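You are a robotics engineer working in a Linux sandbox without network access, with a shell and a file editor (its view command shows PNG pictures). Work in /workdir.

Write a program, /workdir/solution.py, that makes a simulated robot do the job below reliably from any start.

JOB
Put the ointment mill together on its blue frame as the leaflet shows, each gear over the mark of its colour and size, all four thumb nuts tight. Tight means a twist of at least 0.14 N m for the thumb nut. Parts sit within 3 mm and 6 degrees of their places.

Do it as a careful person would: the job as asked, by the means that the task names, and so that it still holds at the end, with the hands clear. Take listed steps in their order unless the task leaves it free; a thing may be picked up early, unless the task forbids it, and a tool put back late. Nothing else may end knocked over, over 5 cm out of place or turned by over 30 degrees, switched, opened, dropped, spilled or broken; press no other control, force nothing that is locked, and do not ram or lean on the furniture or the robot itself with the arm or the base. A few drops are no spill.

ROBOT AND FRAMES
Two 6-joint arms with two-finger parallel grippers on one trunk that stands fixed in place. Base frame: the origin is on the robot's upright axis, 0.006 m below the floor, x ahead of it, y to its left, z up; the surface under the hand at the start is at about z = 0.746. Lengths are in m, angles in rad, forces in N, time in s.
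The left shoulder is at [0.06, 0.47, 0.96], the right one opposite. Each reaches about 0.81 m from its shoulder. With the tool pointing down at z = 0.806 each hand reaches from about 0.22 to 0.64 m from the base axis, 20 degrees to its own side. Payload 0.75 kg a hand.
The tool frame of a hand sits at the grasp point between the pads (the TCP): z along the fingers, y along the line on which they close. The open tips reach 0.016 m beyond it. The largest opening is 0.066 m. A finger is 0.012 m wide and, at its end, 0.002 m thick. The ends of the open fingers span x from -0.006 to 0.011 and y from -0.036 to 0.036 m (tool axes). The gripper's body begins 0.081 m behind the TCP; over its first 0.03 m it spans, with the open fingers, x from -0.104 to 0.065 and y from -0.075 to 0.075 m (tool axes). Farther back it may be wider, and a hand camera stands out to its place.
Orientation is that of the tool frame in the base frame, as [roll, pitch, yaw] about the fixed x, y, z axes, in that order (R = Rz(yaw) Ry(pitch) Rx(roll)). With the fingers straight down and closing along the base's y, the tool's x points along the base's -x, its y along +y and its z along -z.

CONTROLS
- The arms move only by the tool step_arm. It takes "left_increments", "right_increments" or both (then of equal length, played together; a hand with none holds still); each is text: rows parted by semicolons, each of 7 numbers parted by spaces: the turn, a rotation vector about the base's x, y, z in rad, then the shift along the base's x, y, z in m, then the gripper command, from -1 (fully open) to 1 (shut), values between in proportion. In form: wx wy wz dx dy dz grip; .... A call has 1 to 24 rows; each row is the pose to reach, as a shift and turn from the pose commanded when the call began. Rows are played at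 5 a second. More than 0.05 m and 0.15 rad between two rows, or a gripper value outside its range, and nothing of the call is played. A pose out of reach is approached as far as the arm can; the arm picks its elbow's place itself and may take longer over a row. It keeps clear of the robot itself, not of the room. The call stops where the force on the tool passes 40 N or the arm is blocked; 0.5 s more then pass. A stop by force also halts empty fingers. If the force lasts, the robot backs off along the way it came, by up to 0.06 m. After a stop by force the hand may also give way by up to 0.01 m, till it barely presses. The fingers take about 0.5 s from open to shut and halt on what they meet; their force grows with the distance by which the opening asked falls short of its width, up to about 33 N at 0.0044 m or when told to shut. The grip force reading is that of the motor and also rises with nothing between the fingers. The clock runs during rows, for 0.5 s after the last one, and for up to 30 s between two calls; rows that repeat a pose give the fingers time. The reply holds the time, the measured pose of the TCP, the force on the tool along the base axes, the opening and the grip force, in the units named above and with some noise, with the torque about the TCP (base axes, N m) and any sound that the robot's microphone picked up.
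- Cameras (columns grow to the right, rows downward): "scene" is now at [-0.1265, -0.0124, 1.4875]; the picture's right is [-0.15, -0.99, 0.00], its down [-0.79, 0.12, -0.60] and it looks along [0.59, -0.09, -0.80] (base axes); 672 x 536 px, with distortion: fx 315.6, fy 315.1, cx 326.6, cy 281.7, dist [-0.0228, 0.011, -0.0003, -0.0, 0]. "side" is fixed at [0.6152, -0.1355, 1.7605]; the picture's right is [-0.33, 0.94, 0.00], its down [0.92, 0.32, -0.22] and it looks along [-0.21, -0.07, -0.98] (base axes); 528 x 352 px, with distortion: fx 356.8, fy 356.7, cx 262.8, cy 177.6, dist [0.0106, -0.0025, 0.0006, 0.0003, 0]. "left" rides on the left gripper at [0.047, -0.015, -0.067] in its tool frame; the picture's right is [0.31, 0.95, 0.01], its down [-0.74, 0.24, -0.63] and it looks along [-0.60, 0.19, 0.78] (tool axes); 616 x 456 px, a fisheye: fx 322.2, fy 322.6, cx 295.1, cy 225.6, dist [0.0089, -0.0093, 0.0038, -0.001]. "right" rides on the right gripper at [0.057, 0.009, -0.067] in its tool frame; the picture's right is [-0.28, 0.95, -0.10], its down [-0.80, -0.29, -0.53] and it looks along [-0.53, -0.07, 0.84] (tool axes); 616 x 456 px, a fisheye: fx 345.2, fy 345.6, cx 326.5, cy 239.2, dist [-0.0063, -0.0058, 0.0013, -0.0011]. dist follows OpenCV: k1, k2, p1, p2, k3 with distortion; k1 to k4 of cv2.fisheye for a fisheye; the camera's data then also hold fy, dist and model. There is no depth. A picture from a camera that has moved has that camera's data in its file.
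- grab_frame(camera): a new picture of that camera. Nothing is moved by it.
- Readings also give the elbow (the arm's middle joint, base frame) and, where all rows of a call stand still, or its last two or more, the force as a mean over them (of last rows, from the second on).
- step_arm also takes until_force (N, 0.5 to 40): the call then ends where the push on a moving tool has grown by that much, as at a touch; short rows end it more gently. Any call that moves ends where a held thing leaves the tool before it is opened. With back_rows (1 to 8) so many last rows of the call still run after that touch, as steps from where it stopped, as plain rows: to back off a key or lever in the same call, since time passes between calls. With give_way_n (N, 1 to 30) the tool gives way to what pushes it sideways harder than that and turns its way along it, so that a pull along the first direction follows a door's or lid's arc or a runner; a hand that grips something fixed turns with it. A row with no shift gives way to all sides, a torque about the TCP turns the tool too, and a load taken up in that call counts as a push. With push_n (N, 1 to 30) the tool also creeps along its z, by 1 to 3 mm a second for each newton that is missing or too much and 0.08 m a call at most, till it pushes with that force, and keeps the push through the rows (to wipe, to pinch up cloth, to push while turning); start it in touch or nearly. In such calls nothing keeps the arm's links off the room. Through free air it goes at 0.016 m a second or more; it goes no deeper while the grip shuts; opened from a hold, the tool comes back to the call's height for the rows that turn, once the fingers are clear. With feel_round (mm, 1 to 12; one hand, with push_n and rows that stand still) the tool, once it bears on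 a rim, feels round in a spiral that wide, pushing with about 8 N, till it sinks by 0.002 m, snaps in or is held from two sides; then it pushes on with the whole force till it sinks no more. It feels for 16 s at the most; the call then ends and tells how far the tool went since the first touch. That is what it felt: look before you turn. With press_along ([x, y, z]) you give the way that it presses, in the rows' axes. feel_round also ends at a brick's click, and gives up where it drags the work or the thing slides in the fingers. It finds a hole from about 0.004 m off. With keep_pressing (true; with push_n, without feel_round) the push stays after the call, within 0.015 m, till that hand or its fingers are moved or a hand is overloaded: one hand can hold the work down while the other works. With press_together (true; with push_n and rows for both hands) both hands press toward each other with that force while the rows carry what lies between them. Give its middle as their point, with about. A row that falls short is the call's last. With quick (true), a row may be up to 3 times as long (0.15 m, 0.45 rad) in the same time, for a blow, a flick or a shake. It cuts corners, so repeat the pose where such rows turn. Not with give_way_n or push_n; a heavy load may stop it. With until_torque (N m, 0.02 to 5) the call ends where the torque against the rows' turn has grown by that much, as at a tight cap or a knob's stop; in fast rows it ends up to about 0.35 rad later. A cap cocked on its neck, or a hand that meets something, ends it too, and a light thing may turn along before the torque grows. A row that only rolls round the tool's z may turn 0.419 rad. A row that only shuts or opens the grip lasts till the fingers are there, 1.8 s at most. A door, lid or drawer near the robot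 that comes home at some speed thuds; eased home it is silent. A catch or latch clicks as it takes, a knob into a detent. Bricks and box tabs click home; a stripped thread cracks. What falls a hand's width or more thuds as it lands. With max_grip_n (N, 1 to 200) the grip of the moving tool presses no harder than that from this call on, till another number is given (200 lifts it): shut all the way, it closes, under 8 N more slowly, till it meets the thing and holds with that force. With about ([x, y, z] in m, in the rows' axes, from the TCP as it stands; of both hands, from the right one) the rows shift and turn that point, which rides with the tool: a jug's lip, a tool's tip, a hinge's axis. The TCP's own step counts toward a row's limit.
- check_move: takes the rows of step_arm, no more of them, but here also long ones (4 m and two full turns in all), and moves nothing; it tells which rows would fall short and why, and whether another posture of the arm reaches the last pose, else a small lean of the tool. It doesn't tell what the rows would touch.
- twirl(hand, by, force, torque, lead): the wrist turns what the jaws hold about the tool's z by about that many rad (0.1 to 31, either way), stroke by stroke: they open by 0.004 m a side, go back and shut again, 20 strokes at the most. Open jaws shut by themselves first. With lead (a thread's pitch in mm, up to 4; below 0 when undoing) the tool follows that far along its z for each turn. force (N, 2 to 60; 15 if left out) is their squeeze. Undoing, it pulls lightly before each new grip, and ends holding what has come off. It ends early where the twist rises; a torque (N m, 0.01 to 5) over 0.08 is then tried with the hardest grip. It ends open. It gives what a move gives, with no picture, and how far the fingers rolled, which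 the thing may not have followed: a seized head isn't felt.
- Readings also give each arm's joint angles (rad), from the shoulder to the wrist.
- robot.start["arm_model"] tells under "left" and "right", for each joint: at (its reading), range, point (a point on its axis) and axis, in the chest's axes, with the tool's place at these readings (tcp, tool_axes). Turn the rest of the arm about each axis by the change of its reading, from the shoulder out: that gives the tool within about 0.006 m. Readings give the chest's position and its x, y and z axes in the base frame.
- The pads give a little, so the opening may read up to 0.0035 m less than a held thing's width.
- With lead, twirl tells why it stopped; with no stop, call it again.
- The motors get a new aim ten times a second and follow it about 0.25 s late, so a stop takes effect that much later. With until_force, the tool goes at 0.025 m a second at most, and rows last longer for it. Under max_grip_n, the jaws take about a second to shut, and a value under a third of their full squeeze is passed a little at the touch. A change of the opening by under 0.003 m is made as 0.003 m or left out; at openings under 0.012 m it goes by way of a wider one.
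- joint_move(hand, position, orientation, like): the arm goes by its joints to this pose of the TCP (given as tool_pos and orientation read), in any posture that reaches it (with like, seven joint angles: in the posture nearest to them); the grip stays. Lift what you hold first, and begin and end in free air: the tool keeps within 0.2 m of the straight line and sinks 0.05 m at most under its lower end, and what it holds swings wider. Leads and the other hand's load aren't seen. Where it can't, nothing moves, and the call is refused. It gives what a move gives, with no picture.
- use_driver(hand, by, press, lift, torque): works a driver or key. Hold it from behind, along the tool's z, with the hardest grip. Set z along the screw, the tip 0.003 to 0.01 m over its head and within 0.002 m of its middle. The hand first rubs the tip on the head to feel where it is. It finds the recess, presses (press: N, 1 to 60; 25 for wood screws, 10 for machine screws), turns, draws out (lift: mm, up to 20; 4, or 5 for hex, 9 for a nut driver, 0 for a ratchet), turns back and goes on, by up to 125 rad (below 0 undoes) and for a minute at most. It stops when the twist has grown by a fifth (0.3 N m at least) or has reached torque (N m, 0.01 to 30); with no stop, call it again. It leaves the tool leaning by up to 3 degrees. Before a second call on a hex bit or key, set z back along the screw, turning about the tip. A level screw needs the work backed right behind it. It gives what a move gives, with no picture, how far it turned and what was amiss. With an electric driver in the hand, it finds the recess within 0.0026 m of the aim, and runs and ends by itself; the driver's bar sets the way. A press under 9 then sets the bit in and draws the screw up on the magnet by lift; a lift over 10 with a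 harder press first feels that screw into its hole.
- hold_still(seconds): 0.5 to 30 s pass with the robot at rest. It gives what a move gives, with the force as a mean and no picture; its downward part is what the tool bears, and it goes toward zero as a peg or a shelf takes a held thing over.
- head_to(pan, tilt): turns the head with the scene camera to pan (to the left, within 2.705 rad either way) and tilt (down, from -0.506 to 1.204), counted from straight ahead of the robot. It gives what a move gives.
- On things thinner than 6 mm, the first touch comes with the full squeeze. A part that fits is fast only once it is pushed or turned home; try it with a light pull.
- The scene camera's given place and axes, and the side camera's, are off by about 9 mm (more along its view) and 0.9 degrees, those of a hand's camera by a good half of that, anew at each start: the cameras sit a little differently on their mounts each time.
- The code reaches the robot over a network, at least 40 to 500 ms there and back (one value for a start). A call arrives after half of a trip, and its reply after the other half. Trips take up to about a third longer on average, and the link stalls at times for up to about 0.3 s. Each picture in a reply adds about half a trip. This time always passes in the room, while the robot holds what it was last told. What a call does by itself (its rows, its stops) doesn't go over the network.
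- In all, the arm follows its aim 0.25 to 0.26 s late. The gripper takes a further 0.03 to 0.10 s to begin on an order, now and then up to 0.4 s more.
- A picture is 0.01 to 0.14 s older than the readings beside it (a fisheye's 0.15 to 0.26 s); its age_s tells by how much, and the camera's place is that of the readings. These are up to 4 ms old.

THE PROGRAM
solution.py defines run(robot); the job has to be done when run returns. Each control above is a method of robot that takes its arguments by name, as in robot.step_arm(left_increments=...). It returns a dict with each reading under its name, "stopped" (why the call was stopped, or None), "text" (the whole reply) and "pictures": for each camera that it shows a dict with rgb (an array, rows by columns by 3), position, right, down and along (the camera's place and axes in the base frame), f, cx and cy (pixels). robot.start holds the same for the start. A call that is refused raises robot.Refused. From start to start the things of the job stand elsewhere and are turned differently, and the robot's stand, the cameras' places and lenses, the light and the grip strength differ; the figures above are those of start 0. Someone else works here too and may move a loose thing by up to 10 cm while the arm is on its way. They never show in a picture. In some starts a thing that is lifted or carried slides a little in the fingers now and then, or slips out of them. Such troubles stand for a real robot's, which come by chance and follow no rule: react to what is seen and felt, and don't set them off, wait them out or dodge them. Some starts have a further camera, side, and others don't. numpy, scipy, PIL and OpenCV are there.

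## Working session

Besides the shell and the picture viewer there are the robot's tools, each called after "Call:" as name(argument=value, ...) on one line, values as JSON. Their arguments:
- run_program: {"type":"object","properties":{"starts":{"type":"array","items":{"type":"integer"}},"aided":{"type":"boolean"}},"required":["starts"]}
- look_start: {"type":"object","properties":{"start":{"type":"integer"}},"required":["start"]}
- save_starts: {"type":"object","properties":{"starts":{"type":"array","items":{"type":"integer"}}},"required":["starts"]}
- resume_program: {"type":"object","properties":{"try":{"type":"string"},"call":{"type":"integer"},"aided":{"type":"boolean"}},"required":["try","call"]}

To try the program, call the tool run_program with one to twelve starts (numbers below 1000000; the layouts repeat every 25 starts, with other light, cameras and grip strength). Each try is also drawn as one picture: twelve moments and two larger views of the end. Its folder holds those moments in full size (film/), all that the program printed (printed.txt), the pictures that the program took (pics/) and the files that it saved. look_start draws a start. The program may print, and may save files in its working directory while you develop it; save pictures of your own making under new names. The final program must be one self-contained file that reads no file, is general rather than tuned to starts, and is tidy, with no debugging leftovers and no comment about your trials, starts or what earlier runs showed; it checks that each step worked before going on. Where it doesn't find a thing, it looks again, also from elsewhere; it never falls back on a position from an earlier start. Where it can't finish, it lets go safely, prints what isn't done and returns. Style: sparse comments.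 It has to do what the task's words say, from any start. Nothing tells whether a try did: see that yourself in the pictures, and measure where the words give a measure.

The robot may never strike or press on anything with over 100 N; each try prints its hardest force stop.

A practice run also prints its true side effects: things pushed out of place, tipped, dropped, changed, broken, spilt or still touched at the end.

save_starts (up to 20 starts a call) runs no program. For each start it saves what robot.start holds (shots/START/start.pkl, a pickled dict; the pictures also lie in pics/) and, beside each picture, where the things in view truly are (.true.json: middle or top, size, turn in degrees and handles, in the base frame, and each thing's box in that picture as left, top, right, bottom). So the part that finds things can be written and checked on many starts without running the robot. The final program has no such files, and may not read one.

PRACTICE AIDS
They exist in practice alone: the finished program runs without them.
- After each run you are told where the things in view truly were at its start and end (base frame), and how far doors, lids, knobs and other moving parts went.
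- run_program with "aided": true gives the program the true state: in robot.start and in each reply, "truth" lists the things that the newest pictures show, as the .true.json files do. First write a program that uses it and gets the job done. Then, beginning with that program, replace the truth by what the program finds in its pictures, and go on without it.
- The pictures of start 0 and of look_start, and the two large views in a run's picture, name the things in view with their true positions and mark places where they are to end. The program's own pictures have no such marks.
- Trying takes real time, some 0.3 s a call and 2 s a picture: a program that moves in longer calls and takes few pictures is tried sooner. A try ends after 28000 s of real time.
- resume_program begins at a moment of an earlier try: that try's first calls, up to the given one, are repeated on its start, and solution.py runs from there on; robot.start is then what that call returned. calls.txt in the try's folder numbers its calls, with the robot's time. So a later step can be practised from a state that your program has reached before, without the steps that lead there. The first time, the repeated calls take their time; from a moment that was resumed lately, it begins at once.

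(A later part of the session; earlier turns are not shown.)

```bash
cd /workdir && cat src/h_world.py src/i_plan.py
```

```text
# ---------------------------------------------------------------- the things on the table

WORKSPACE = ((0.2, 0.76), (-0.66, 0.46))
KIT = (GUARD, DRIVE, FEED, OUTLET, CHUTE, NUT, HOPPER, POT, BAR)
FLIP = pose(R=rot(EZ * np.pi))


class Part(Body):
    def __init__(self, kind, world, T):
        super().__init__(kind.name, kind.shape, world.table, inv(world.table.T) @ T, world.scale)
        self.kind, self.seat = kind, None

    def twins(self):
        """Its pose, and the one that it may be mistaken for."""
        return [self.T, self.T @ FLIP][:1 + (self.shape.folds == 2 > self.kind.turns)]


class World:
    """Where the table, the frame and the parts are believed to be."""

    def __init__(self):
        self.belief = Belief()
        self.table, self.scale = Node(None, pose((0.45, 0, 0.74))), Numbers([0.96])
        self.belief.start(self.table.offset, [0, 0, 8 * MM, 0, 0, 0])
        self.belief.start(self.scale, [0.03])
        self.frame, self.cradle, self.cradle_home, self.parts = None, None, None, []
        self.rear, self.sides, self.overview = WORKSPACE[0][1], WORKSPACE[1], None

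    @property
    def size(self):
        return self.scale.value[0]

    @property
    def height(self):
        return self.table.T[2, 3]

    @property
    def bodies(self):
        return [body for body in (self.frame, self.cradle) if body] + self.parts

    def solids(self, *left_out):
        return [body.solid() for body in self.bodies if body not in left_out]

    @property
    def mill(self):
        return [self.frame] + [part for part in self.parts if part.seat]

    def loose(self, *kinds):
        return [part for part in self.parts if part.kind in kinds and not part.seat]

    def seat_pose(self, seat, frame=None):
        return (self.frame.T if frame is None else frame) @ flat_pose(*np.array(seat[:3]) * MM * self.size, seat[3] * DEG)

    def nearest_pose(self, kind, seat, T):
        """Of the attitudes in which a part fits its seat, the one most like T."""
        seated, arc = self.seat_pose(seat), 2 * np.pi / kind.turns
        return seated @ flat_pose(0, 0, 0, np.round(wrap(yaw_of(T) - yaw_of(seated)) / arc) * arc)

    def doubt(self, part, shift, turn, afresh=True):
        """Lets a part be off by about this much, in the ways in which it can move."""
        if part.parent is self.table and part.kind not in ROLLERS:
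            spread = np.kron(np.eye(2), part.T[:3, :3].T) * [shift, shift, 0.2 * MM, 0, 0, turn]
        else:
            spread = [shift, shift, min(shift, 2 * MM), turn, turn / 2, turn]
        if afresh:
            self.belief.drop(part.offset)
        self.belief.loosen(part.offset, spread)

    def judge(self, part, views):
        """Fits the part to the views and tells how well it agrees with them, from 0 to 1."""
        share, amount = fit(self.belief, [(view, part) for view in views], self.bodies)
        return share * amount / (amount + 6) * min(1.0, paint_share(views, part, self.bodies) / 0.65)

    def track(self, part, views, least=0.5, poses=None):
        """Refines a part from the best of some poses; changes nothing where the pictures don't bear it out."""
        before, best, after = self.belief.snapshot(), least, None
        for T in poses or [part.T]:
            part.hang(part.parent, T)
            score = self.judge(part, views)
            if score > best:
                best, after = score, self.belief.snapshot()
            self.belief.restore(before)
        self.belief.restore(after or before)
        return best if after else 0.0

    def best_views(self, part, views, count=4):
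        solid = part.solid()
        worth = [view.refresh().edges(solid, self.solids(part) + [b.solid() for b in view.blockers])[2].sum()
                 / norm(view.eye - solid.middle) for view in views]
        return [views[i] for i in np.argsort(worth)[::-1][:count]]

    def find(self, kind, views, region=WORKSPACE, count=1):
        """Looks for parts of one kind and adds those that it finds."""
        rest = pose(EZ * (self.height + CRADLE_HEIGHT * self.size * (kind in ROLLERS)))
        trials, before, found = [], self.belief.snapshot(), []
        for T in scan(views, Part(kind, self, rest), rest, region, self.bodies)[:10 + 6 * count]:
            if len(trials) < 3 + 2 * count or sum(score > 0.62 for score, _ in trials) < count:
                part = Part(kind, self, T)
                self.doubt(part, 5 * MM, 3 * DEG)
                trials.append((self.track(part, self.best_views(part, views), 0.52, part.twins()), part.T))
                self.belief.restore(before)
        for score, T in sorted(trials, key=lambda trial: -trial[0]):
            part = Part(kind, self, T)
            inside = part.solid().world(part.shape.inside)
            if score and len(found) < count and all(s.distance(inside, MM) > 0 for s in self.solids(self.cradle)):
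                self.parts.append(part)
                found.append(part)
        return found

    def forget(self, part):
        self.parts.remove(part)
        self.belief.drop(part.offset)

    def bound(self, overview):
        """Notes the stretch of table that the kit takes up, and the cradle under the rollers."""
        middles = np.array([body.solid().middle for body in self.bodies])
        ends = [body.solid().world(body.shape.corners)[:, 0].max() for body in [self.frame] + self.loose(*ROLLERS)]
        self.rear = max(*ends, middles[:, 0].max() + 0.03) + 0.01
        self.sides, self.overview = (middles[:, 1].min(), middles[:, 1].max() + 0.05), overview
        rollers = self.loose(*ROLLERS)
        x, y = np.mean([roller.T[:2, 3] for roller in rollers], 0)
        self.cradle_home = flat_pose(x, y, self.height, yaw_of(rollers[0].T))
        self.cradle = Body("cradle", CRADLE, self.table, inv(self.table.T) @ self.cradle_home, self.scale)
        for roller in rollers:
            roller.hang(self.cradle, roller.T)

    def is_bare(self, solid):
        """Whether the first look around showed nothing but table top under the solid and beside it."""
        points = solid.world(solid.shape.middle + (solid.shape.half + 0.012) * np.c_[OFFSETS, 0 * OFFSETS[:, 0]][::12])
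        points[:, 2] = self.height
        view = self.overview.refresh()
        return view.paints[(PAINTS.index("steel"), *view.cell(view.project(points)))].mean() > 0.9


# ---------------------------------------------------------------- planning

Carry = namedtuple("Carry", "cost arm grasp target drop")
BERTH, LEVEL = 0.02, 0.015
EASY_REACH, EASY_BEND = 0.635, 0.95


def hand_solids(T, opening):
    return [Solid(FINGERS[side], T @ pose(EY * side * opening / 2)) for side in (-1, 1)] + [Solid(PALM, T)]


def arm_solids(arm, q, opening):
    return hand_solids(arm.pose_at(q), opening) + [Solid(LINK, links(arm.shoulder, q)[3])]


def clearance(solids, obstacles, enough):
    return min([enough] + [a.clearance(b, enough) for a in solids for b in obstacles])


def way_out(T):
    """The steepest way up that leads straight out from between the fingers."""
    return unit(EZ - T[2, 1] * T[:3, 1])


def outlook(arm, target, distance, azimuth, slant, roll):
    """The pose of the hand at which its camera has the target just beside the fingertips."""
    R = rot(-EZ * arm.side * azimuth * DEG) @ rot(-EY * slant * DEG)
    eye = target + distance * R[:, 2]
    R = R @ rot(EZ * roll * DEG) @ rot(EY * 18 * DEG) @ DOWN
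    return pose(eye - R @ arm.mount.value[:3, 3], R)


def stations(a, b):
    return np.linspace(a, b, int(abs(b - a) @ (0.5, 0.4, 0.2, 0.2, 0.2, 0.1) / 0.025) + 2)


class Planner:
    """Chooses holds and ways that the arms can reach and that touch nothing."""

    def __init__(self, world, arms):
        self.world, self.arms = world, arms

    def hold(self, grasp):
        return pose(grasp.point * self.world.size - grasp.back, grasp.R)

    def opening(self, grasp, play=None):
        return min(WIDEST, grasp.width * self.world.size + (grasp.play if play is None else play))

    def free_space(self, solids, obstacles, enough):
        """The clearance from the obstacles, the robot's stand and the leaflet that leans back behind the work."""
        corners = np.vstack([solid.world(solid.shape.corners) for solid in solids])
        rear = (self.world.rear + 0.35 * (corners[:, 2] - self.world.height) - corners[:, 0]).min()
        return min(rear, clearance(solids, obstacles + [Solid(STAND, np.eye(4))], enough))

    def grip_space(self, arm, T, opening, obstacles):
        solids = arm_solids(arm, arm.solve(T), opening)
        lowest = [solid.world(solid.shape.corners)[:, 2].min() - self.world.height for solid in solids]
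        return min(self.free_space(solids[:2], obstacles, 4 * MM), min(lowest[:2]) + 2 * MM,
                   self.free_space(solids[2:], obstacles, 8 * MM) - 4 * MM, min(lowest[2:]) - 4 * MM)

    @staticmethod
    def strain(arm, T):
        """A cost for working at a pose; infinite where it, or the air above it, is out of reach."""
        if norm(T[:3, 3] - WRIST * T[:3, 2] - arm.shoulder) > UPPER_ARM + FOREARM + 0.01:
            return np.inf
        q = arm.solve(T)
        if arm.room(q) < 0.03 or (q[2] < 0.45 and arm.room(arm.solve(shifted(T, EZ * 0.04))) < 0.01):
            return np.inf
        tight = np.maximum(0, [(0.8 - q[2]) / 0.25, (0.5 - q[4]) / 0.25, (q[1] - 1.25) / 0.12])
        return tight @ tight + 0.2 * q[3] ** 2 + 0.03 * q[5] ** 2 + 1.5 * (1 + T[2, 2])

    def carries(self, part, start, targets, arms, holds):
        """All reachable ways to take the part from `start` to one of the targets, the easiest first."""
        turns = [pose(R=rot(EZ * 2 * np.pi * i / part.kind.turns)) for i in range(part.kind.turns)]
        found, known = [], {}
        for arm, grasp in itertools.product(arms, holds):
            hold = self.hold(grasp)
            cost = grasp.cost + self.strain(arm, start @ hold)
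            for (i, target), turn in itertools.product(enumerate(targets), turns if np.isfinite(cost) else ()):
                key = (arm.name, i, *np.rint(turn @ hold * 999.9).flat)
                if key not in known:
                    known[key] = self.strain(arm, target @ turn @ hold)
                if np.isfinite(known[key]):
                    found.append(Carry(cost + known[key], arm, grasp, target @ turn, 0.0))
        return sorted(found, key=lambda carry: carry.cost)

    def best_carry(self, part, targets, arms=None, holds=None):
        start, obstacles, best, known = part.T, self.world.solids(part), None, {}

        def space(arm, T, opening, own=None):
            key = (arm.name, opening, *np.rint(T * 999.9).flat)
            if key not in known:
                known[key] = self.grip_space(arm, T, opening, obstacles)
                if own is not None and clearance(hand_solids(T, opening), [own], MM) < MM:
                    known[key] = -1.0
            return known[key]

        for carry in self.carries(part, start, targets, arms or self.arms, holds or part.kind.grasps):
            if best and carry.cost >= best.cost:
                break
            hold = self.hold(carry.grasp)
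            taking = space(carry.arm, start @ hold, self.opening(carry.grasp), part.solid(start))
            # The rollers nearly touch, so the fingers may have to let one slide the last bit down its slots.
            for drop in np.arange(0, 15 if part.kind in ROLLERS else 1, 2) * MM if taking > 0.5 * MM else ():
                leaving = space(carry.arm, shifted(carry.target, EZ * drop) @ hold, self.opening(carry.grasp, 3 * MM))
                leaving += 2 * MM * (part.kind in ROLLERS)
                cost = carry.cost + drop / (5 * MM) + sum(max(0, 4 - s / MM) ** 2 / 4 for s in (taking, leaving))
                if leaving > 0.5 * MM and (not best or cost < best.cost):
                    best = carry._replace(cost=cost, drop=drop)
        return best

    @staticmethod
    def swept(arm, q):
        solids = arm_solids(arm, q, max(arm.grip, arm.opening))
        return solids + [arm.load.solid(arm.pose_at(q) @ arm.load.offset.value)] if arm.load else solids

    def in_air(self, solids, obstacles):
        lowest = min(solid.world(solid.shape.corners)[:, 2].min() for solid in solids)
        return lowest > self.world.height + BERTH and self.free_space(solids, obstacles, BERTH) >= BERTH

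    def ascent(self, arm, T, obstacles):
        """Postures at each level above a pose. A stretched arm draws in as it rises, where it has room to."""
        way = [arm.solve(T)]
        for level in range(1, 21):
            above = shifted(arm.pose_at(way[-1]), EZ * LEVEL)
            way.append(arm.solve(above))
            if level > 1 and way[-1][2] < EASY_BEND:
                drawn = arm.solve(above, min(EASY_BEND, way[-2][2] + 0.05))
                if self.free_space(self.swept(arm, drawn), obstacles, 0.01) >= 0.01:
                    way[-1] = drawn
        return way

    def route(self, arm, goal):
        """Postures that lead up, over whatever stands between, and down to just above the goal."""
        obstacles, ends = self.world.solids(arm.load), (arm.hand.T, goal)
        up, down = (self.ascent(arm, T, obstacles) for T in ends)
        for height in min(T[2, 3] for T in ends) + np.arange(20) * LEVEL:
            i, j = (int(np.ceil(max(0, height - T[2, 3]) / LEVEL)) for T in ends)
            if all(self.in_air(self.swept(arm, q), obstacles) for q in stations(up[i], down[j])):
                break
        way = [(arm.pose_at(q), q[2]) for q in up[i:0:-2][::-1] + down[j:j + 1] + down[j:0:-2] + down[:1] * 2]
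        return [arm.solve(shifted(T, EZ * arm.sag(T)), np.clip(bend, LOWEST[2], EASY_BEND)) for T, bend in way]

    def meets_other(self, arm, route, berth=0.04):
        other = self.swept(arm.other, arm.other.q)
        return any(clearance(self.swept(arm, q), other, berth) < berth
                   for a, b in zip(route, route[1:]) for q in stations(a, b)[1:])

    def outlooks(self, arm, target, distances, slants, rolls=(0,)):
        """Poses in free air and in easy reach from which the hand's camera faces the target."""
        obstacles = self.world.solids()
        for angles in itertools.product(distances, range(-30, 136, 15), slants, rolls):
            T = outlook(arm, target, *angles)
            q = arm.solve(T)
            if (arm.room(q) > 0.2 and abs(q[3]) < 1.4
                    and self.in_air(arm_solids(arm, arm.solve(shifted(T, -EZ * 0.01)), WIDEST), obstacles)):
                yield T

    def tour(self, arm, target, count):
        """Outlooks on the target from high up, in postures as unlike as can be."""
        poses = [T for T in self.outlooks(arm, target, (0.27, 0.35), (15, 30, 42, 54), (-50, 0, 50))
                 if T[2, 3] > self.world.height + 0.185 and T[0, 3] < max(target[0], 0.35)]
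        if not poses:
            return []
        postures = np.array([arm.solve(T) for T in poses])
        chosen = [np.argmin(norm(postures - np.median(postures, 0)))]
        while len(chosen) < min(count, len(poses)):
            chosen.append(np.argmax(norm(postures[:, None] - postures[chosen]).min(1)))
        for i in range(1, len(chosen)):
            chosen[i:] = sorted(chosen[i:], key=lambda k: norm(postures[k] - postures[chosen[i - 1]]))
        return [poses[i] for i in chosen]

    def vantage(self, arm, part, poses):
        """Where this hand best watches a part that the other hand takes through these poses."""
        fixed = self.world.solids(part) + [body.solid() for body in arm.other.bodies()]
        subjects = [part.solid(T) for T in poses]
        target, options = np.mean([solid.middle for solid in subjects], 0), []
        for T in self.outlooks(arm, target, (0.17, 0.21, 0.26, 0.32), (35, 50, 65), (-40, 0, 40)):
            view = arm.view.moved(T @ arm.mount.value)
            apart = norm(np.cross(unit(target - view.eye), unit(target - (arm.other.hand.T @ arm.other.mount.value)[:3, 3])))
            options.append(((0.5 + apart) / np.sqrt(norm(target - view.eye)) - 0.1 * norm(arm.solve(T) - arm.q), T, view))
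        best, best_pose = 0.0, None
        for worth, T, view in sorted(options, key=lambda option: -option[0]):
            if worth > best and not self.meets_other(arm, [arm.solve(T)] * 2, 0.06):
                hiding = fixed + hand_solids(T, WIDEST)[:2]
                worth *= np.mean([view.sees(view.edges(s, framed=False)[0][::3], hiding).mean() for s in subjects]) ** 0.7
                if worth > best:
                    best, best_pose = worth, T
        return best_pose

    def ferry(self, part, keep_out):
        """A carry that sets the part down on free table, clear of the solids in `keep_out`."""
        obstacles, spots = self.world.solids(part) + keep_out, []
        for x, y in itertools.product(np.arange(0.22, 0.5, 0.02), np.arange(*self.world.sides, 0.02)):
            solid = part.solid(pose((x, y, part.T[2, 3]), part.T[:3, :3]))
            if self.world.is_bare(solid) and self.free_space([solid], obstacles, 0.028) >= 0.028:
                spots.append((norm(solid.middle - part.solid().middle) - 3 * solid.clearance(keep_out[-1], 0.07), solid.T))
        for _, T in sorted(spots, key=lambda spot: spot[0])[:40:2]:
            carry = self.best_carry(part, [T])
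            if carry:
                return carry
        raise Trouble(f"there is no room to put the {part.name} aside")

    def work_strain(self, frame):
        """How hard the four nuts are to turn with the frame at this pose."""
        studs = [self.world.seat_pose(seat, frame)[:3, 3] + EZ * 0.02 for kind, seat in STEPS if kind is NUT]
        return sum(min(self.strain(arm, pose(stud, DOWN)) for arm in self.arms) for stud in studs)

    def blockers(self, body, track):
        """What is in the way of a body that slides along a track, and the cost of clearing it."""
        start, swept = body.solid(), [body.solid(T) for T in track]
        found = [other for other in self.world.bodies if body not in (other, other.parent)
                 and clearance([other.solid()], swept, 0.02) < min(0.02, other.solid().clearance(start, 0.025) - 3 * MM)]
        movable = [part for part in found if part in self.world.loose(*KIT) and part.kind not in ROLLERS]
        return movable, sum(1.5 if part.kind in (NUT, POT) else 3 for part in movable) + 30 * (len(found) - len(movable))

    def frame_track(self):
        """Poses through which to slide the frame to where both hands can work on it, and what is in the way."""
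        frame, options = self.world.frame, []
        for x, y, yaw in itertools.product((0.31, 0.33, 0.35), np.arange(-0.13, 0.06, 0.02), (-100, -90, -80)):
            spot = flat_pose(x, y, frame.T[2, 3], yaw * DEG)
            cost = self.work_strain(spot) + ((y + 0.02) / 0.05) ** 2 + (x - 0.31) / 0.025 + abs(yaw + 90) / 15
            if np.isfinite(cost) and self.free_space([frame.solid(spot)], [], 0.015) >= 0.015:
                for share in (0.5, 0.1):
                    bend = nudged(frame.T, gap(spot, frame.T) * (0.5, share, 0, 0, 0, share))
                    options.append((cost + 0.5 - share, line(frame.T, bend, 0.022) + line(bend, spot, 0.022)))
        best = (np.inf, None, None)
        for cost, track in sorted(options, key=lambda option: option[0]):
            if cost < best[0]:
                blockers, effort = self.blockers(frame, track)
                best = min(best, (cost + effort, track, blockers), key=lambda option: option[0])
        return best[1:]

    def stud_holds(self, track):
        holds = [[grasp for grasp in FRAME.grasps if grasp.point[0] * arm.side < 0] for arm in self.arms]
        return [self.best_carry(self.world.frame, track[-1:], [arm], own) for arm, own in zip(self.arms, holds)]

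    def roller_reach(self, cradle):
        """How far the farthest roller is from a shoulder with the cradle at this pose."""
        with self.world.cradle.supposed(cradle):
            return max(min(norm(roller.T[:2, 3] - arm.shoulder[:2]) for arm in self.arms)
                       for roller in self.world.loose(*ROLLERS))

    def cradle_track(self):
        """Poses through which to draw the cradle till all its rollers are in easy reach, and what is in the way."""
        cradle, options = self.world.cradle, []
        for aside in np.array([0.04, 0.02, 0]) * np.sign(cradle.T[1, 3]):
            spots = [shifted(cradle.T, (-nearer, aside, 0)) for nearer in np.arange(0.01, 0.2, 0.005)]
            spot = next((T for T in spots if self.roller_reach(T) < EASY_REACH), spots[-1])
            track = line(cradle.T, spot, 0.025)
            options.append((track, *self.blockers(cradle, track)))
        return min(options, key=lambda option: option[2])[:2]
```

```bash
cd /workdir && cat src/j_work.py src/k_hand.py src/l_job.py
```

```text
# ---------------------------------------------------------------- moving about and looking

class Worker:
    """Moves the arms through free air and keeps the belief up to date."""

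    def __init__(self, robot):
        self.world = World()
        self.belief = self.world.belief
        self.rig = Rig(robot, self.belief)
        self.arms = self.rig.arms
        self.plan = Planner(self.world, self.arms)

    def travel(self, arm, goal):
        for _ in range(3):
            route = self.plan.route(arm, goal)
            if goal is not arm.parking and arm.other.grip and self.plan.meets_other(arm, [arm.q] + route):
                self.park(arm.other)
            if not arm.follow(route, 0.028 if arm.load else 0.042):
                raise Trouble(f"the {arm.name} arm was stopped on its way")
            if arm.ease():
                return
        raise Trouble(f"the {arm.name} arm falls short")

    def park(self, arm):
        if norm(gap(arm.parking, arm.hand.T)[:3]) > 0.04:
            self.travel(arm, arm.parking)

    def look_from(self, arm, T):
        arm.grip = WIDEST
        self.travel(arm, T)
        return self.rig.look(arm)

    def look_over(self, x, y, count=1):
        """Views of a place on the table by the hand on that side."""
        arm = self.arms[int(y < 0)]
        return [self.look_from(arm, T) for T in self.plan.tour(arm, np.array([x, y, self.world.height]), count)]

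    def spot_frame(self):
        """Finds the frame roughly with the head's camera."""
        world = self.world
        for pan, tilt in ((-0.1, 0.93), (0.25, 0.8), (-0.45, 0.8), (0.0, 1.1)):
            self.rig.turn_head(pan, tilt)
            view, rest = self.rig.overview(), pose(EZ * world.height)
            for T in scan([view], Part(FRAME, world, rest), rest, ((0.34, 0.76), (-0.36, 0.2)), [])[:3]:
                frame = Part(FRAME, world, T)
                if paint_share([view], frame, []) > 0.5:
                    world.frame = frame
                    world.doubt(frame, 0.017, 3 * DEG)
                    return view
        raise Trouble("the frame is not to be seen")

    def calibrate(self, views, overview):
        """Learns the cameras' mounts from the fingers, and the arms' errors from the frame."""
        world, belief = self.world, self.belief
        for arm in self.arms:
            fit(belief, [(v, finger) for v in views if v.camera.offset is arm.mount for finger in v.blockers[:2]])
            belief.loosen(arm.mount, [0.3 * MM] * 3 + [0] * 3)
        for view in views:
            belief.start(view.camera.parent.offset, view.camera.parent.parent.slack())
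        prior, good = belief.cov, []
        for view in views * 2:
            if view not in good and world.track(world.frame, [view]):
                good.append(view)
        if any(sum(view.camera.offset is arm.mount for view in good) < 3 for arm in self.arms):
            raise Trouble("the hands' cameras don't show the frame clearly")
        belief.cov = prior
        fit(belief, [(view, world.frame) for view in good], search=False)
        for settled in (world.scale, world.table.offset, *(arm.mount for arm in self.arms)):
            belief.fix(settled)
        belief.start(overview.camera.offset, [8 * MM, 8 * MM, 12 * MM] + [0.9 * DEG] * 3)
        fit(belief, [(overview, world.frame)])

    def survey(self):
        world = self.world
        for arm in self.arms:
            self.park(arm)
        overview, near, wide = self.spot_frame(), [], []
        middle = world.frame.T[:3, 3]
        for arm in self.arms:
            near += [self.look_from(arm, T) for T in self.plan.tour(arm, middle + EZ * 0.04, 6)]
            for ahead, aside, slant in ((0.05, 0.27, 30), (-0.16, 0.22, 20)):
                target = middle + (ahead, aside * arm.side - 0.02, 0)
                wide.append(self.look_from(arm, outlook(arm, target, 0.38, 17, slant, 0)))
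            self.park(arm)
        self.calibrate(near + wide, overview)
        for kind in KIT:
            world.find(kind, [overview] + wide + near[::2], count=self.missing(kind))
        for view in near + wide:
            self.belief.drop(view.camera.parent.offset)
        self.search_table()
        world.bound(overview)

    def missing(self, kind):
        return sum(k is kind for k, _ in STEPS) - sum(part.kind is kind for part in self.world.parts)

    def search_table(self, around=None):
        """Looks the table over, place by place, until no part is missing."""
        places = [np.array(place) for place in itertools.product((0.34, 0.58), (0.24, 0.02, -0.2, -0.42))]
        if around is not None:
            places = [around] + sorted(places, key=lambda place: norm(place - around))
        for x, y in places:
            kinds = [kind for kind in KIT if self.missing(kind)]
            views = self.look_over(x, y, 3) if kinds else []
            for kind in kinds:
                self.world.find(kind, views, ((x - 0.14, x + 0.14), (y - 0.14, y + 0.14)), self.missing(kind))
        for kind in filter(self.missing, KIT):
            raise Trouble(f"a {kind.name} is not to be found")

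    def follow_mill(self, views):
        """Fits the frame and what sits on it to new views."""
        world, before = self.world, self.belief.snapshot()
        for shift, turn in ((0.5 * MM, 0.2 * DEG), (6 * MM, 3 * DEG)):
            world.doubt(world.frame, shift, turn, afresh=False)
            if fit(self.belief, [(view, body) for view in views for body in world.mill], world.bodies)[0] > 0.5:
                return True
            self.belief.restore(before)
        return False

    def regain_frame(self):
        """Finds the frame again after it has moved."""
        world, frame = self.world, self.world.frame
        for arm in self.arms:
            self.park(arm)
        view, (x, y) = self.rig.overview(), frame.T[:2, 3]
        peaks = scan([view], frame, pose(EZ * world.height), ((x - 0.14, x + 0.14), (y - 0.14, y + 0.14)), [])
        world.doubt(frame, 6 * MM, 3 * DEG)
        world.track(frame, [view], 0.3, [frame.T] + peaks[:4])
        views = [self.look_from(arm, T) for arm in self.arms if not arm.load
                 for T in self.plan.tour(arm, frame.T[:3, 3] + EZ * 0.04, 1)]
        if not self.follow_mill(views):
            raise Trouble("the frame is not to be seen")

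    def follow_load(self, arm, views):
        """Fits the part in the hand, which may have slid in the fingers."""
        part = arm.load
        for slide, swivel in ((2 * MM, 3 * DEG), (6 * MM, 12 * DEG)):
            about_tips = np.linalg.solve(twist_matrix(part.offset.value), twist_matrix(pose(TIP * 0.6)))
            self.belief.start(part.offset, about_tips * [slide, 0.5 * MM, slide, swivel / 2, swivel, swivel / 3])
            if self.world.track(part, views, 0.55 if slide < 3 * MM else 0.4):
                return True
        return False

    def station(self, helper, part, poses):
        """Brings the free hand to where it can watch; gives the arms whose cameras are then of use."""
        T = self.plan.vantage(helper, part, poses)
        if T is None or self.plan.meets_other(helper, [helper.q] + self.plan.route(helper, T)):
            self.park(helper)
        if T is None or self.plan.meets_other(helper, [helper.q] + self.plan.route(helper, T)):
            return [helper.other]
        self.travel(helper, T)
        return [helper.other, helper]


# ---------------------------------------------------------------- taking hold and letting go

class Lost(Trouble):
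    """A part is not where it was thought to be."""

    def __init__(self, part):
        super().__init__(f"the {part.name} is not where it was")
        self.part = part


class Handler(Worker):
    """Picks, places and slides things."""

    def sight(self, arm, part, shift, turn):
        """Fits a part that lies before the hand."""
        self.world.doubt(part, shift, turn)
        twins = part.twins()
        if not self.world.track(part, [self.rig.look(arm)], 0.45, twins):
            raise Lost(part)
        if part.T[:3, 0] @ twins[0][:3, 0] < 0:
            raise Trouble(f"the {part.name} lies the other way round")

    def reach_for(self, part, carry):
        """Brings the open fingers to either side of the part."""
        arm, hold, opening = carry.arm, self.plan.hold(carry.grasp), self.plan.opening(carry.grasp)
        out = way_out(part.T @ hold)
        arm.grip = min(WIDEST, opening + 0.02)
        self.travel(arm, shifted(part.T @ hold, out * 0.05))
        self.sight(arm, part, 4 * MM, 2 * DEG)
        arm.grip = opening
        arm.settle(arm.hand, shifted(part.T @ hold, out * 0.027), 2 * MM)
        self.sight(arm, part, 1.5 * MM, 1 * DEG)
        arm.settle(arm.hand, shifted(part.T @ hold, out * 0.02), 1.2 * MM)
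        arm.settle(arm.hand, shifted(part.T @ hold, out * 0.008), 1.2 * MM, 2)
        arm.settle(arm.hand, part.T @ hold, 0.9 * MM, 4)
        if norm(gap(part.T @ hold, arm.hand.T)[:3]) > 4 * MM:
            self.back_off(arm)
            raise Trouble(f"the fingers don't get round the {part.name}")

    def grip(self, part, carry):
        self.reach_for(part, carry)
        carry.arm.set_grip(0.0)
        self.check_grip(part, carry)

    def check_grip(self, part, carry):
        width = carry.grasp.width * self.world.size
        if not max(width - 8 * MM, 0.25 * width) < carry.arm.opening < width + 5 * MM:
            raise Lost(part)

    @staticmethod
    def back_off(arm):
        arm.rise(way_out(arm.hand.T) * 0.04)

    def pick(self, part, carry):
        arm = carry.arm
        self.grip(part, carry)
        hold = self.plan.hold(carry.grasp)
        off = gap(inv(hold) @ inv(part.T) @ arm.hand.T, np.eye(4)) * [1, 0, 1, 0, 1, 0]
        part.hang(arm.hand, arm.hand.T @ inv(hold @ nudged(np.eye(4), off)))
        arm.load, part.seat = part, None
        arm.rise(EZ * 0.025)
        self.check_grip(part, carry)
        if not self.follow_load(arm, [self.rig.look(arm)]):
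            raise Lost(part)

    def watch(self, part, carry, eyes):
        self.check_grip(part, carry)
        views = [self.rig.look(arm) for arm in eyes]
        self.follow_mill(views)
        if not self.follow_load(carry.arm, views):
            raise Lost(part)

    def sink(self, arm, part, target, floor, entry=0.0):
        """Lowers the part, kept over the target, till it is down to `floor` or rests; gives the height left."""
        lead = gap(arm.aimed, arm.hand.T)
        for _ in range(30):
            error, wound = gap(target, part.T), gap(arm.aimed, arm.hand.T) - lead
            height = -error[2]
            if height < floor or arm.pressure > 4.5 or wound[2] < -0.022:
                break
            shift = capped(wound[:2] + 0.6 * error[:2], 3.5 * MM) - wound[:2]
            turn = capped(wound[3:] + 0.4 * error[3:], 0.03) - wound[3:]
            clear = height - (entry if height > entry - 2 * MM else max(floor, 0))
            if not arm.follow(arm.way(np.r_[shift, -np.clip(0.5 * clear, 2 * MM, 5 * MM)], turn, part.T[:3, 3])):
                break
        return part.T[2, 3] - target[2, 3]

    def jiggle(self, arm, radius):
        start = arm.aimed
        arm.follow([arm.solve(nudged(start, radius * np.array([np.cos(a), np.sin(a), 0, 0, 0, 8 * np.sin(1.5 * a)])))
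                    for a in np.arange(16) * np.pi / 4] + [arm.aim])

    def insert(self, part, carry, place, eyes):
        """Takes the held part from above its place down into it."""
        arm, entry = carry.arm, part.kind.entry * self.world.size
        floor = carry.drop + MM if carry.drop else -3 * MM
        for _ in range(4):
            arm.settle(part, shifted(place.T, EZ * (entry + 7 * MM)), 1.0 * MM)
            self.watch(part, carry, eyes)
            arm.settle(part, shifted(place.T, EZ * (entry + 3.5 * MM)), 0.45 * MM)
            height = self.sink(arm, part, place.T, floor, entry)
            for radius in (2.5 * MM, 4 * MM):
                if height > carry.drop + 2.5 * MM:
                    self.jiggle(arm, radius)
                    if part.T[2, 3] - place.T[2, 3] < height - 1.5 * MM:
                        height = self.sink(arm, part, place.T, floor, entry)
            self.watch(part, carry, eyes)
            if self.misfit(part, shifted(place.T, EZ * min(carry.drop, max(height, 0)))) < 1:
                return
            arm.rise(EZ * (entry - height + 0.012))
        raise Trouble(f"the {part.name} doesn't go home")

    @staticmethod
    def misfit(part, target):
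        """How far a part is from a pose, as a share of what may be allowed."""
        error = gap(part.T, target)
        error[5] = wrap(error[5] * part.kind.turns) / part.kind.turns * (part.kind.turns < 3)
        return max(norm(error[:3]) / (2.7 * MM), norm(error[3:]) / (4 * DEG))

    def release(self, part, carry, parent, T):
        arm, obstacles = carry.arm, self.world.solids(part)
        plays = [play for play in np.arange(3 * MM, carry.grasp.play, MM)
                 if self.plan.grip_space(arm, arm.hand.T, self.plan.opening(carry.grasp, play), obstacles) > MM]
        if arm.pressure > 4:
            arm.glide(EZ * (arm.pressure - 3) * arm.give(arm.hand.T))
        arm.set_grip(self.plan.opening(carry.grasp, max(plays, default=3 * MM)))
        part.hang(parent, T)
        arm.load = None
        self.back_off(arm)

    def set_down(self, part, carry):
        """Puts the held part on the table."""
        arm = carry.arm
        self.travel(arm, shifted(carry.target, EZ * 0.02) @ inv(part.offset.value))
        self.check_grip(part, carry)
        arm.settle(part, shifted(carry.target, EZ * 6 * MM), 2 * MM, 3)
        self.sink(arm, part, carry.target, -MM)
        self.release(part, carry, self.world.table, flat_pose(*part.T[:2, 3], carry.target[2, 3], yaw_of(part.T)))
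        self.sight(arm, part, 3 * MM, 2 * DEG)

    def fit_in(self, part, carry, seat):
        """Puts the held part into its place on the frame."""
        arm, frame = carry.arm, self.world.frame
        place = Node(frame, inv(frame.T) @ self.world.nearest_pose(part.kind, seat, carry.target))
        gate = place.T @ pose(part.kind.gate)
        self.travel(arm, gate @ inv(part.offset.value))
        self.check_grip(part, carry)
        eyes = self.station(arm.other, part, [gate, place.T])
        self.watch(part, carry, eyes)
        self.insert(part, carry, place, eyes)
        self.release(part, carry, frame, place.T)
        self.world.doubt(part, 1.5 * MM, 1.5 * DEG)
        views = [self.rig.look(eye) for eye in eyes]
        self.follow_mill(views)
        if not self.world.track(part, views, 0.45):
            raise Lost(part)
        if self.misfit(part, place.T) > 1:
            raise Trouble(f"the {part.name} doesn't sit right")
        part.seat = seat

    def slide(self, body, handle, carries, track):
        """Slides a body over the table by one hold on `handle`, or by two, which can also turn it."""
        arms = [carry.arm for carry in carries]
        for carry in carries:
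            self.grip(handle, carry)
        start, first = body.T, np.array([arm.hand.T[:3, 3] for arm in arms])
        for T in track + track[-1:] * 5:
            error, moves = gap(T, body.T), {}
            if T is track[-1] and norm(error[:2]) < 7 * MM and abs(error[5]) < 3 * DEG:
                break
            step = error / max(1, norm(error[:2]) / 0.025, abs(error[5]) / 0.1)
            for arm, point in zip(arms, apply(nudged(body.T, step) @ inv(start), first)):
                shift = point - arm.hand.T[:3, 3]
                rising = arm.solve(shifted(arm.hand.T, shift * (1, 1, 0)))[1] < arm.q[1]
                aim = shifted(arm.aimed, EZ * (point[2] - arm.aimed[2, 3] + (5 * MM if rising else -4 * MM)))
                own = np.r_[shift[:2], 0, step[3:]]
                moves[arm] = [arm.solve(nudged(aim, own * share)) for share in np.linspace(0.25, 1, 4)]
            self.rig.play(moves)
            now = np.array([arm.hand.T[:3, 3] for arm in arms])
            turn = swing(*[(points[-1] - points[0]) * (1, 1, 0) for points in (first, now)]) if arms[1:] else 0 * EZ
            body.hang(body.parent, shifted(turned(start, turn, first.mean(0)), (now - first).mean(0) * (1, 1, 0)))
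            for carry in carries:
                self.check_grip(handle, carry)
        for carry in carries:
            carry.arm.relax()
        for carry in carries:
            carry.arm.set_grip(self.plan.opening(carry.grasp))
            self.back_off(carry.arm)


# ---------------------------------------------------------------- the job

class Assembly(Handler):
    """The steps of the leaflet."""

    def __init__(self, robot):
        super().__init__(robot)
        self.work_place = None

    def persist(self, step, *arguments, tries=4):
        for left in reversed(range(tries)):
            try:
                return step(*arguments)
            except Trouble as trouble:
                self.recover(trouble)
                if not left:
                    raise

    def recover(self, trouble):
        for arm in self.arms:
            if arm.load:
                raise trouble
            if arm.grip == 0:
                arm.set_grip(min(WIDEST, arm.opening + 0.012))
                self.back_off(arm)
        if isinstance(trouble, Lost) and trouble.part is self.world.frame:
            self.regain_frame()
        elif isinstance(trouble, Lost):
            self.world.forget(trouble.part)
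            self.search_table(trouble.part.T[:2, 3])

    def put_aside(self, part, keep_out):
        carry = self.plan.ferry(part, keep_out)
        self.pick(part, carry)
        self.set_down(part, carry)

    def clear_way(self, body, track, blockers):
        keep_out = [self.world.cradle.solid(self.world.cradle_home), self.world.frame.solid(self.work_place)]
        for part in blockers:
            self.put_aside(part, keep_out + [body.solid(T) for T in track])

    def shift_cradle(self, track):
        """Slides the cradle by one of the rollers that lie in it."""
        cradle = self.world.cradle
        carry, roller = self.easiest([part for part in self.world.parts if part.parent is cradle],
                                     lambda part: track[-1] @ part.offset.value)
        self.slide(cradle, roller, [carry], track)

    def bring_rollers(self):
        """Draws the cradle nearer if a roller lies out of reach."""
        world = self.world
        self.work_place = self.plan.frame_track()[0][-1]
        with world.frame.supposed(self.work_place):
            carries = {part: self.plan.best_carry(part, [world.seat_pose(seat)])
                       for kind, seat in STEPS[:3] for part in world.loose(kind)}
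        easy = all(carry and carry.arm.solve(part.T @ self.plan.hold(carry.grasp))[2] > 0.62
                   for part, carry in carries.items())
        if not easy and self.plan.roller_reach(world.cradle.T) > EASY_REACH + 0.01:
            track, blockers = self.plan.cradle_track()
            self.clear_way(world.cradle, track, blockers)
            self.shift_cradle(track)

    def return_cradle(self):
        cradle, home = self.world.cradle, self.world.cradle_home
        if norm(gap(home, cradle.T)[:2]) > 0.03:
            far = self.plan.roller_reach(home) > EASY_REACH
            self.shift_cradle(line(cradle.T, shifted(home, capped(gap(cradle.T, home)[:3], 0.02 * far)), 0.025))

    def bring_frame(self):
        """Slides the frame into easy reach, after clearing its way."""
        frame = self.world.frame
        track, blockers = self.plan.frame_track()
        self.work_place = track[-1]
        self.clear_way(frame, track, blockers)
        carries = self.plan.stud_holds(track)
        if not all(carries):
            raise Trouble("the frame is out of reach")
        self.slide(frame, frame, carries, track)
        self.world.doubt(frame, 5 * MM, 3 * DEG)
        if not self.follow_mill([self.rig.look(arm) for arm in self.arms]):
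            raise Lost(frame)

    def easiest(self, parts, target_of):
        options = [(self.plan.best_carry(part, [target_of(part)]), part) for part in parts]
        options = [option for option in options if option[0]]
        if not options:
            raise Trouble(f"the {parts[0].name} is out of reach")
        return min(options, key=lambda option: option[0].cost)

    def install(self, kind, seat):
        if kind in ROLLERS and [part.parent for part in self.world.loose(*ROLLERS)] == [self.world.cradle]:
            self.return_cradle()
        carry, part = self.easiest(self.world.loose(kind), lambda part: self.world.seat_pose(seat))
        self.pick(part, carry)
        self.fit_in(part, carry, seat)
        return part

    def tighten(self, nut):
        carry = self.plan.best_carry(nut, [nut.T], holds=[grasp for grasp in NUT.grasps if grasp.R[2, 2] < -0.999])
        if not carry:
            raise Trouble("a thumb nut is out of reach")
        arm = carry.arm
        self.reach_for(nut, carry)
        for _ in range(3):
            reply = self.rig.call("twirl", hand=arm.name, by=31, force=15, torque=0.2, lead=1.0)
            arm.aim, arm.grip = arm.q, arm.opening
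            self.rig.look(arm)
            if "twist" in reply["text"]:
                break
        self.back_off(arm)
        self.rig.look(arm)
```

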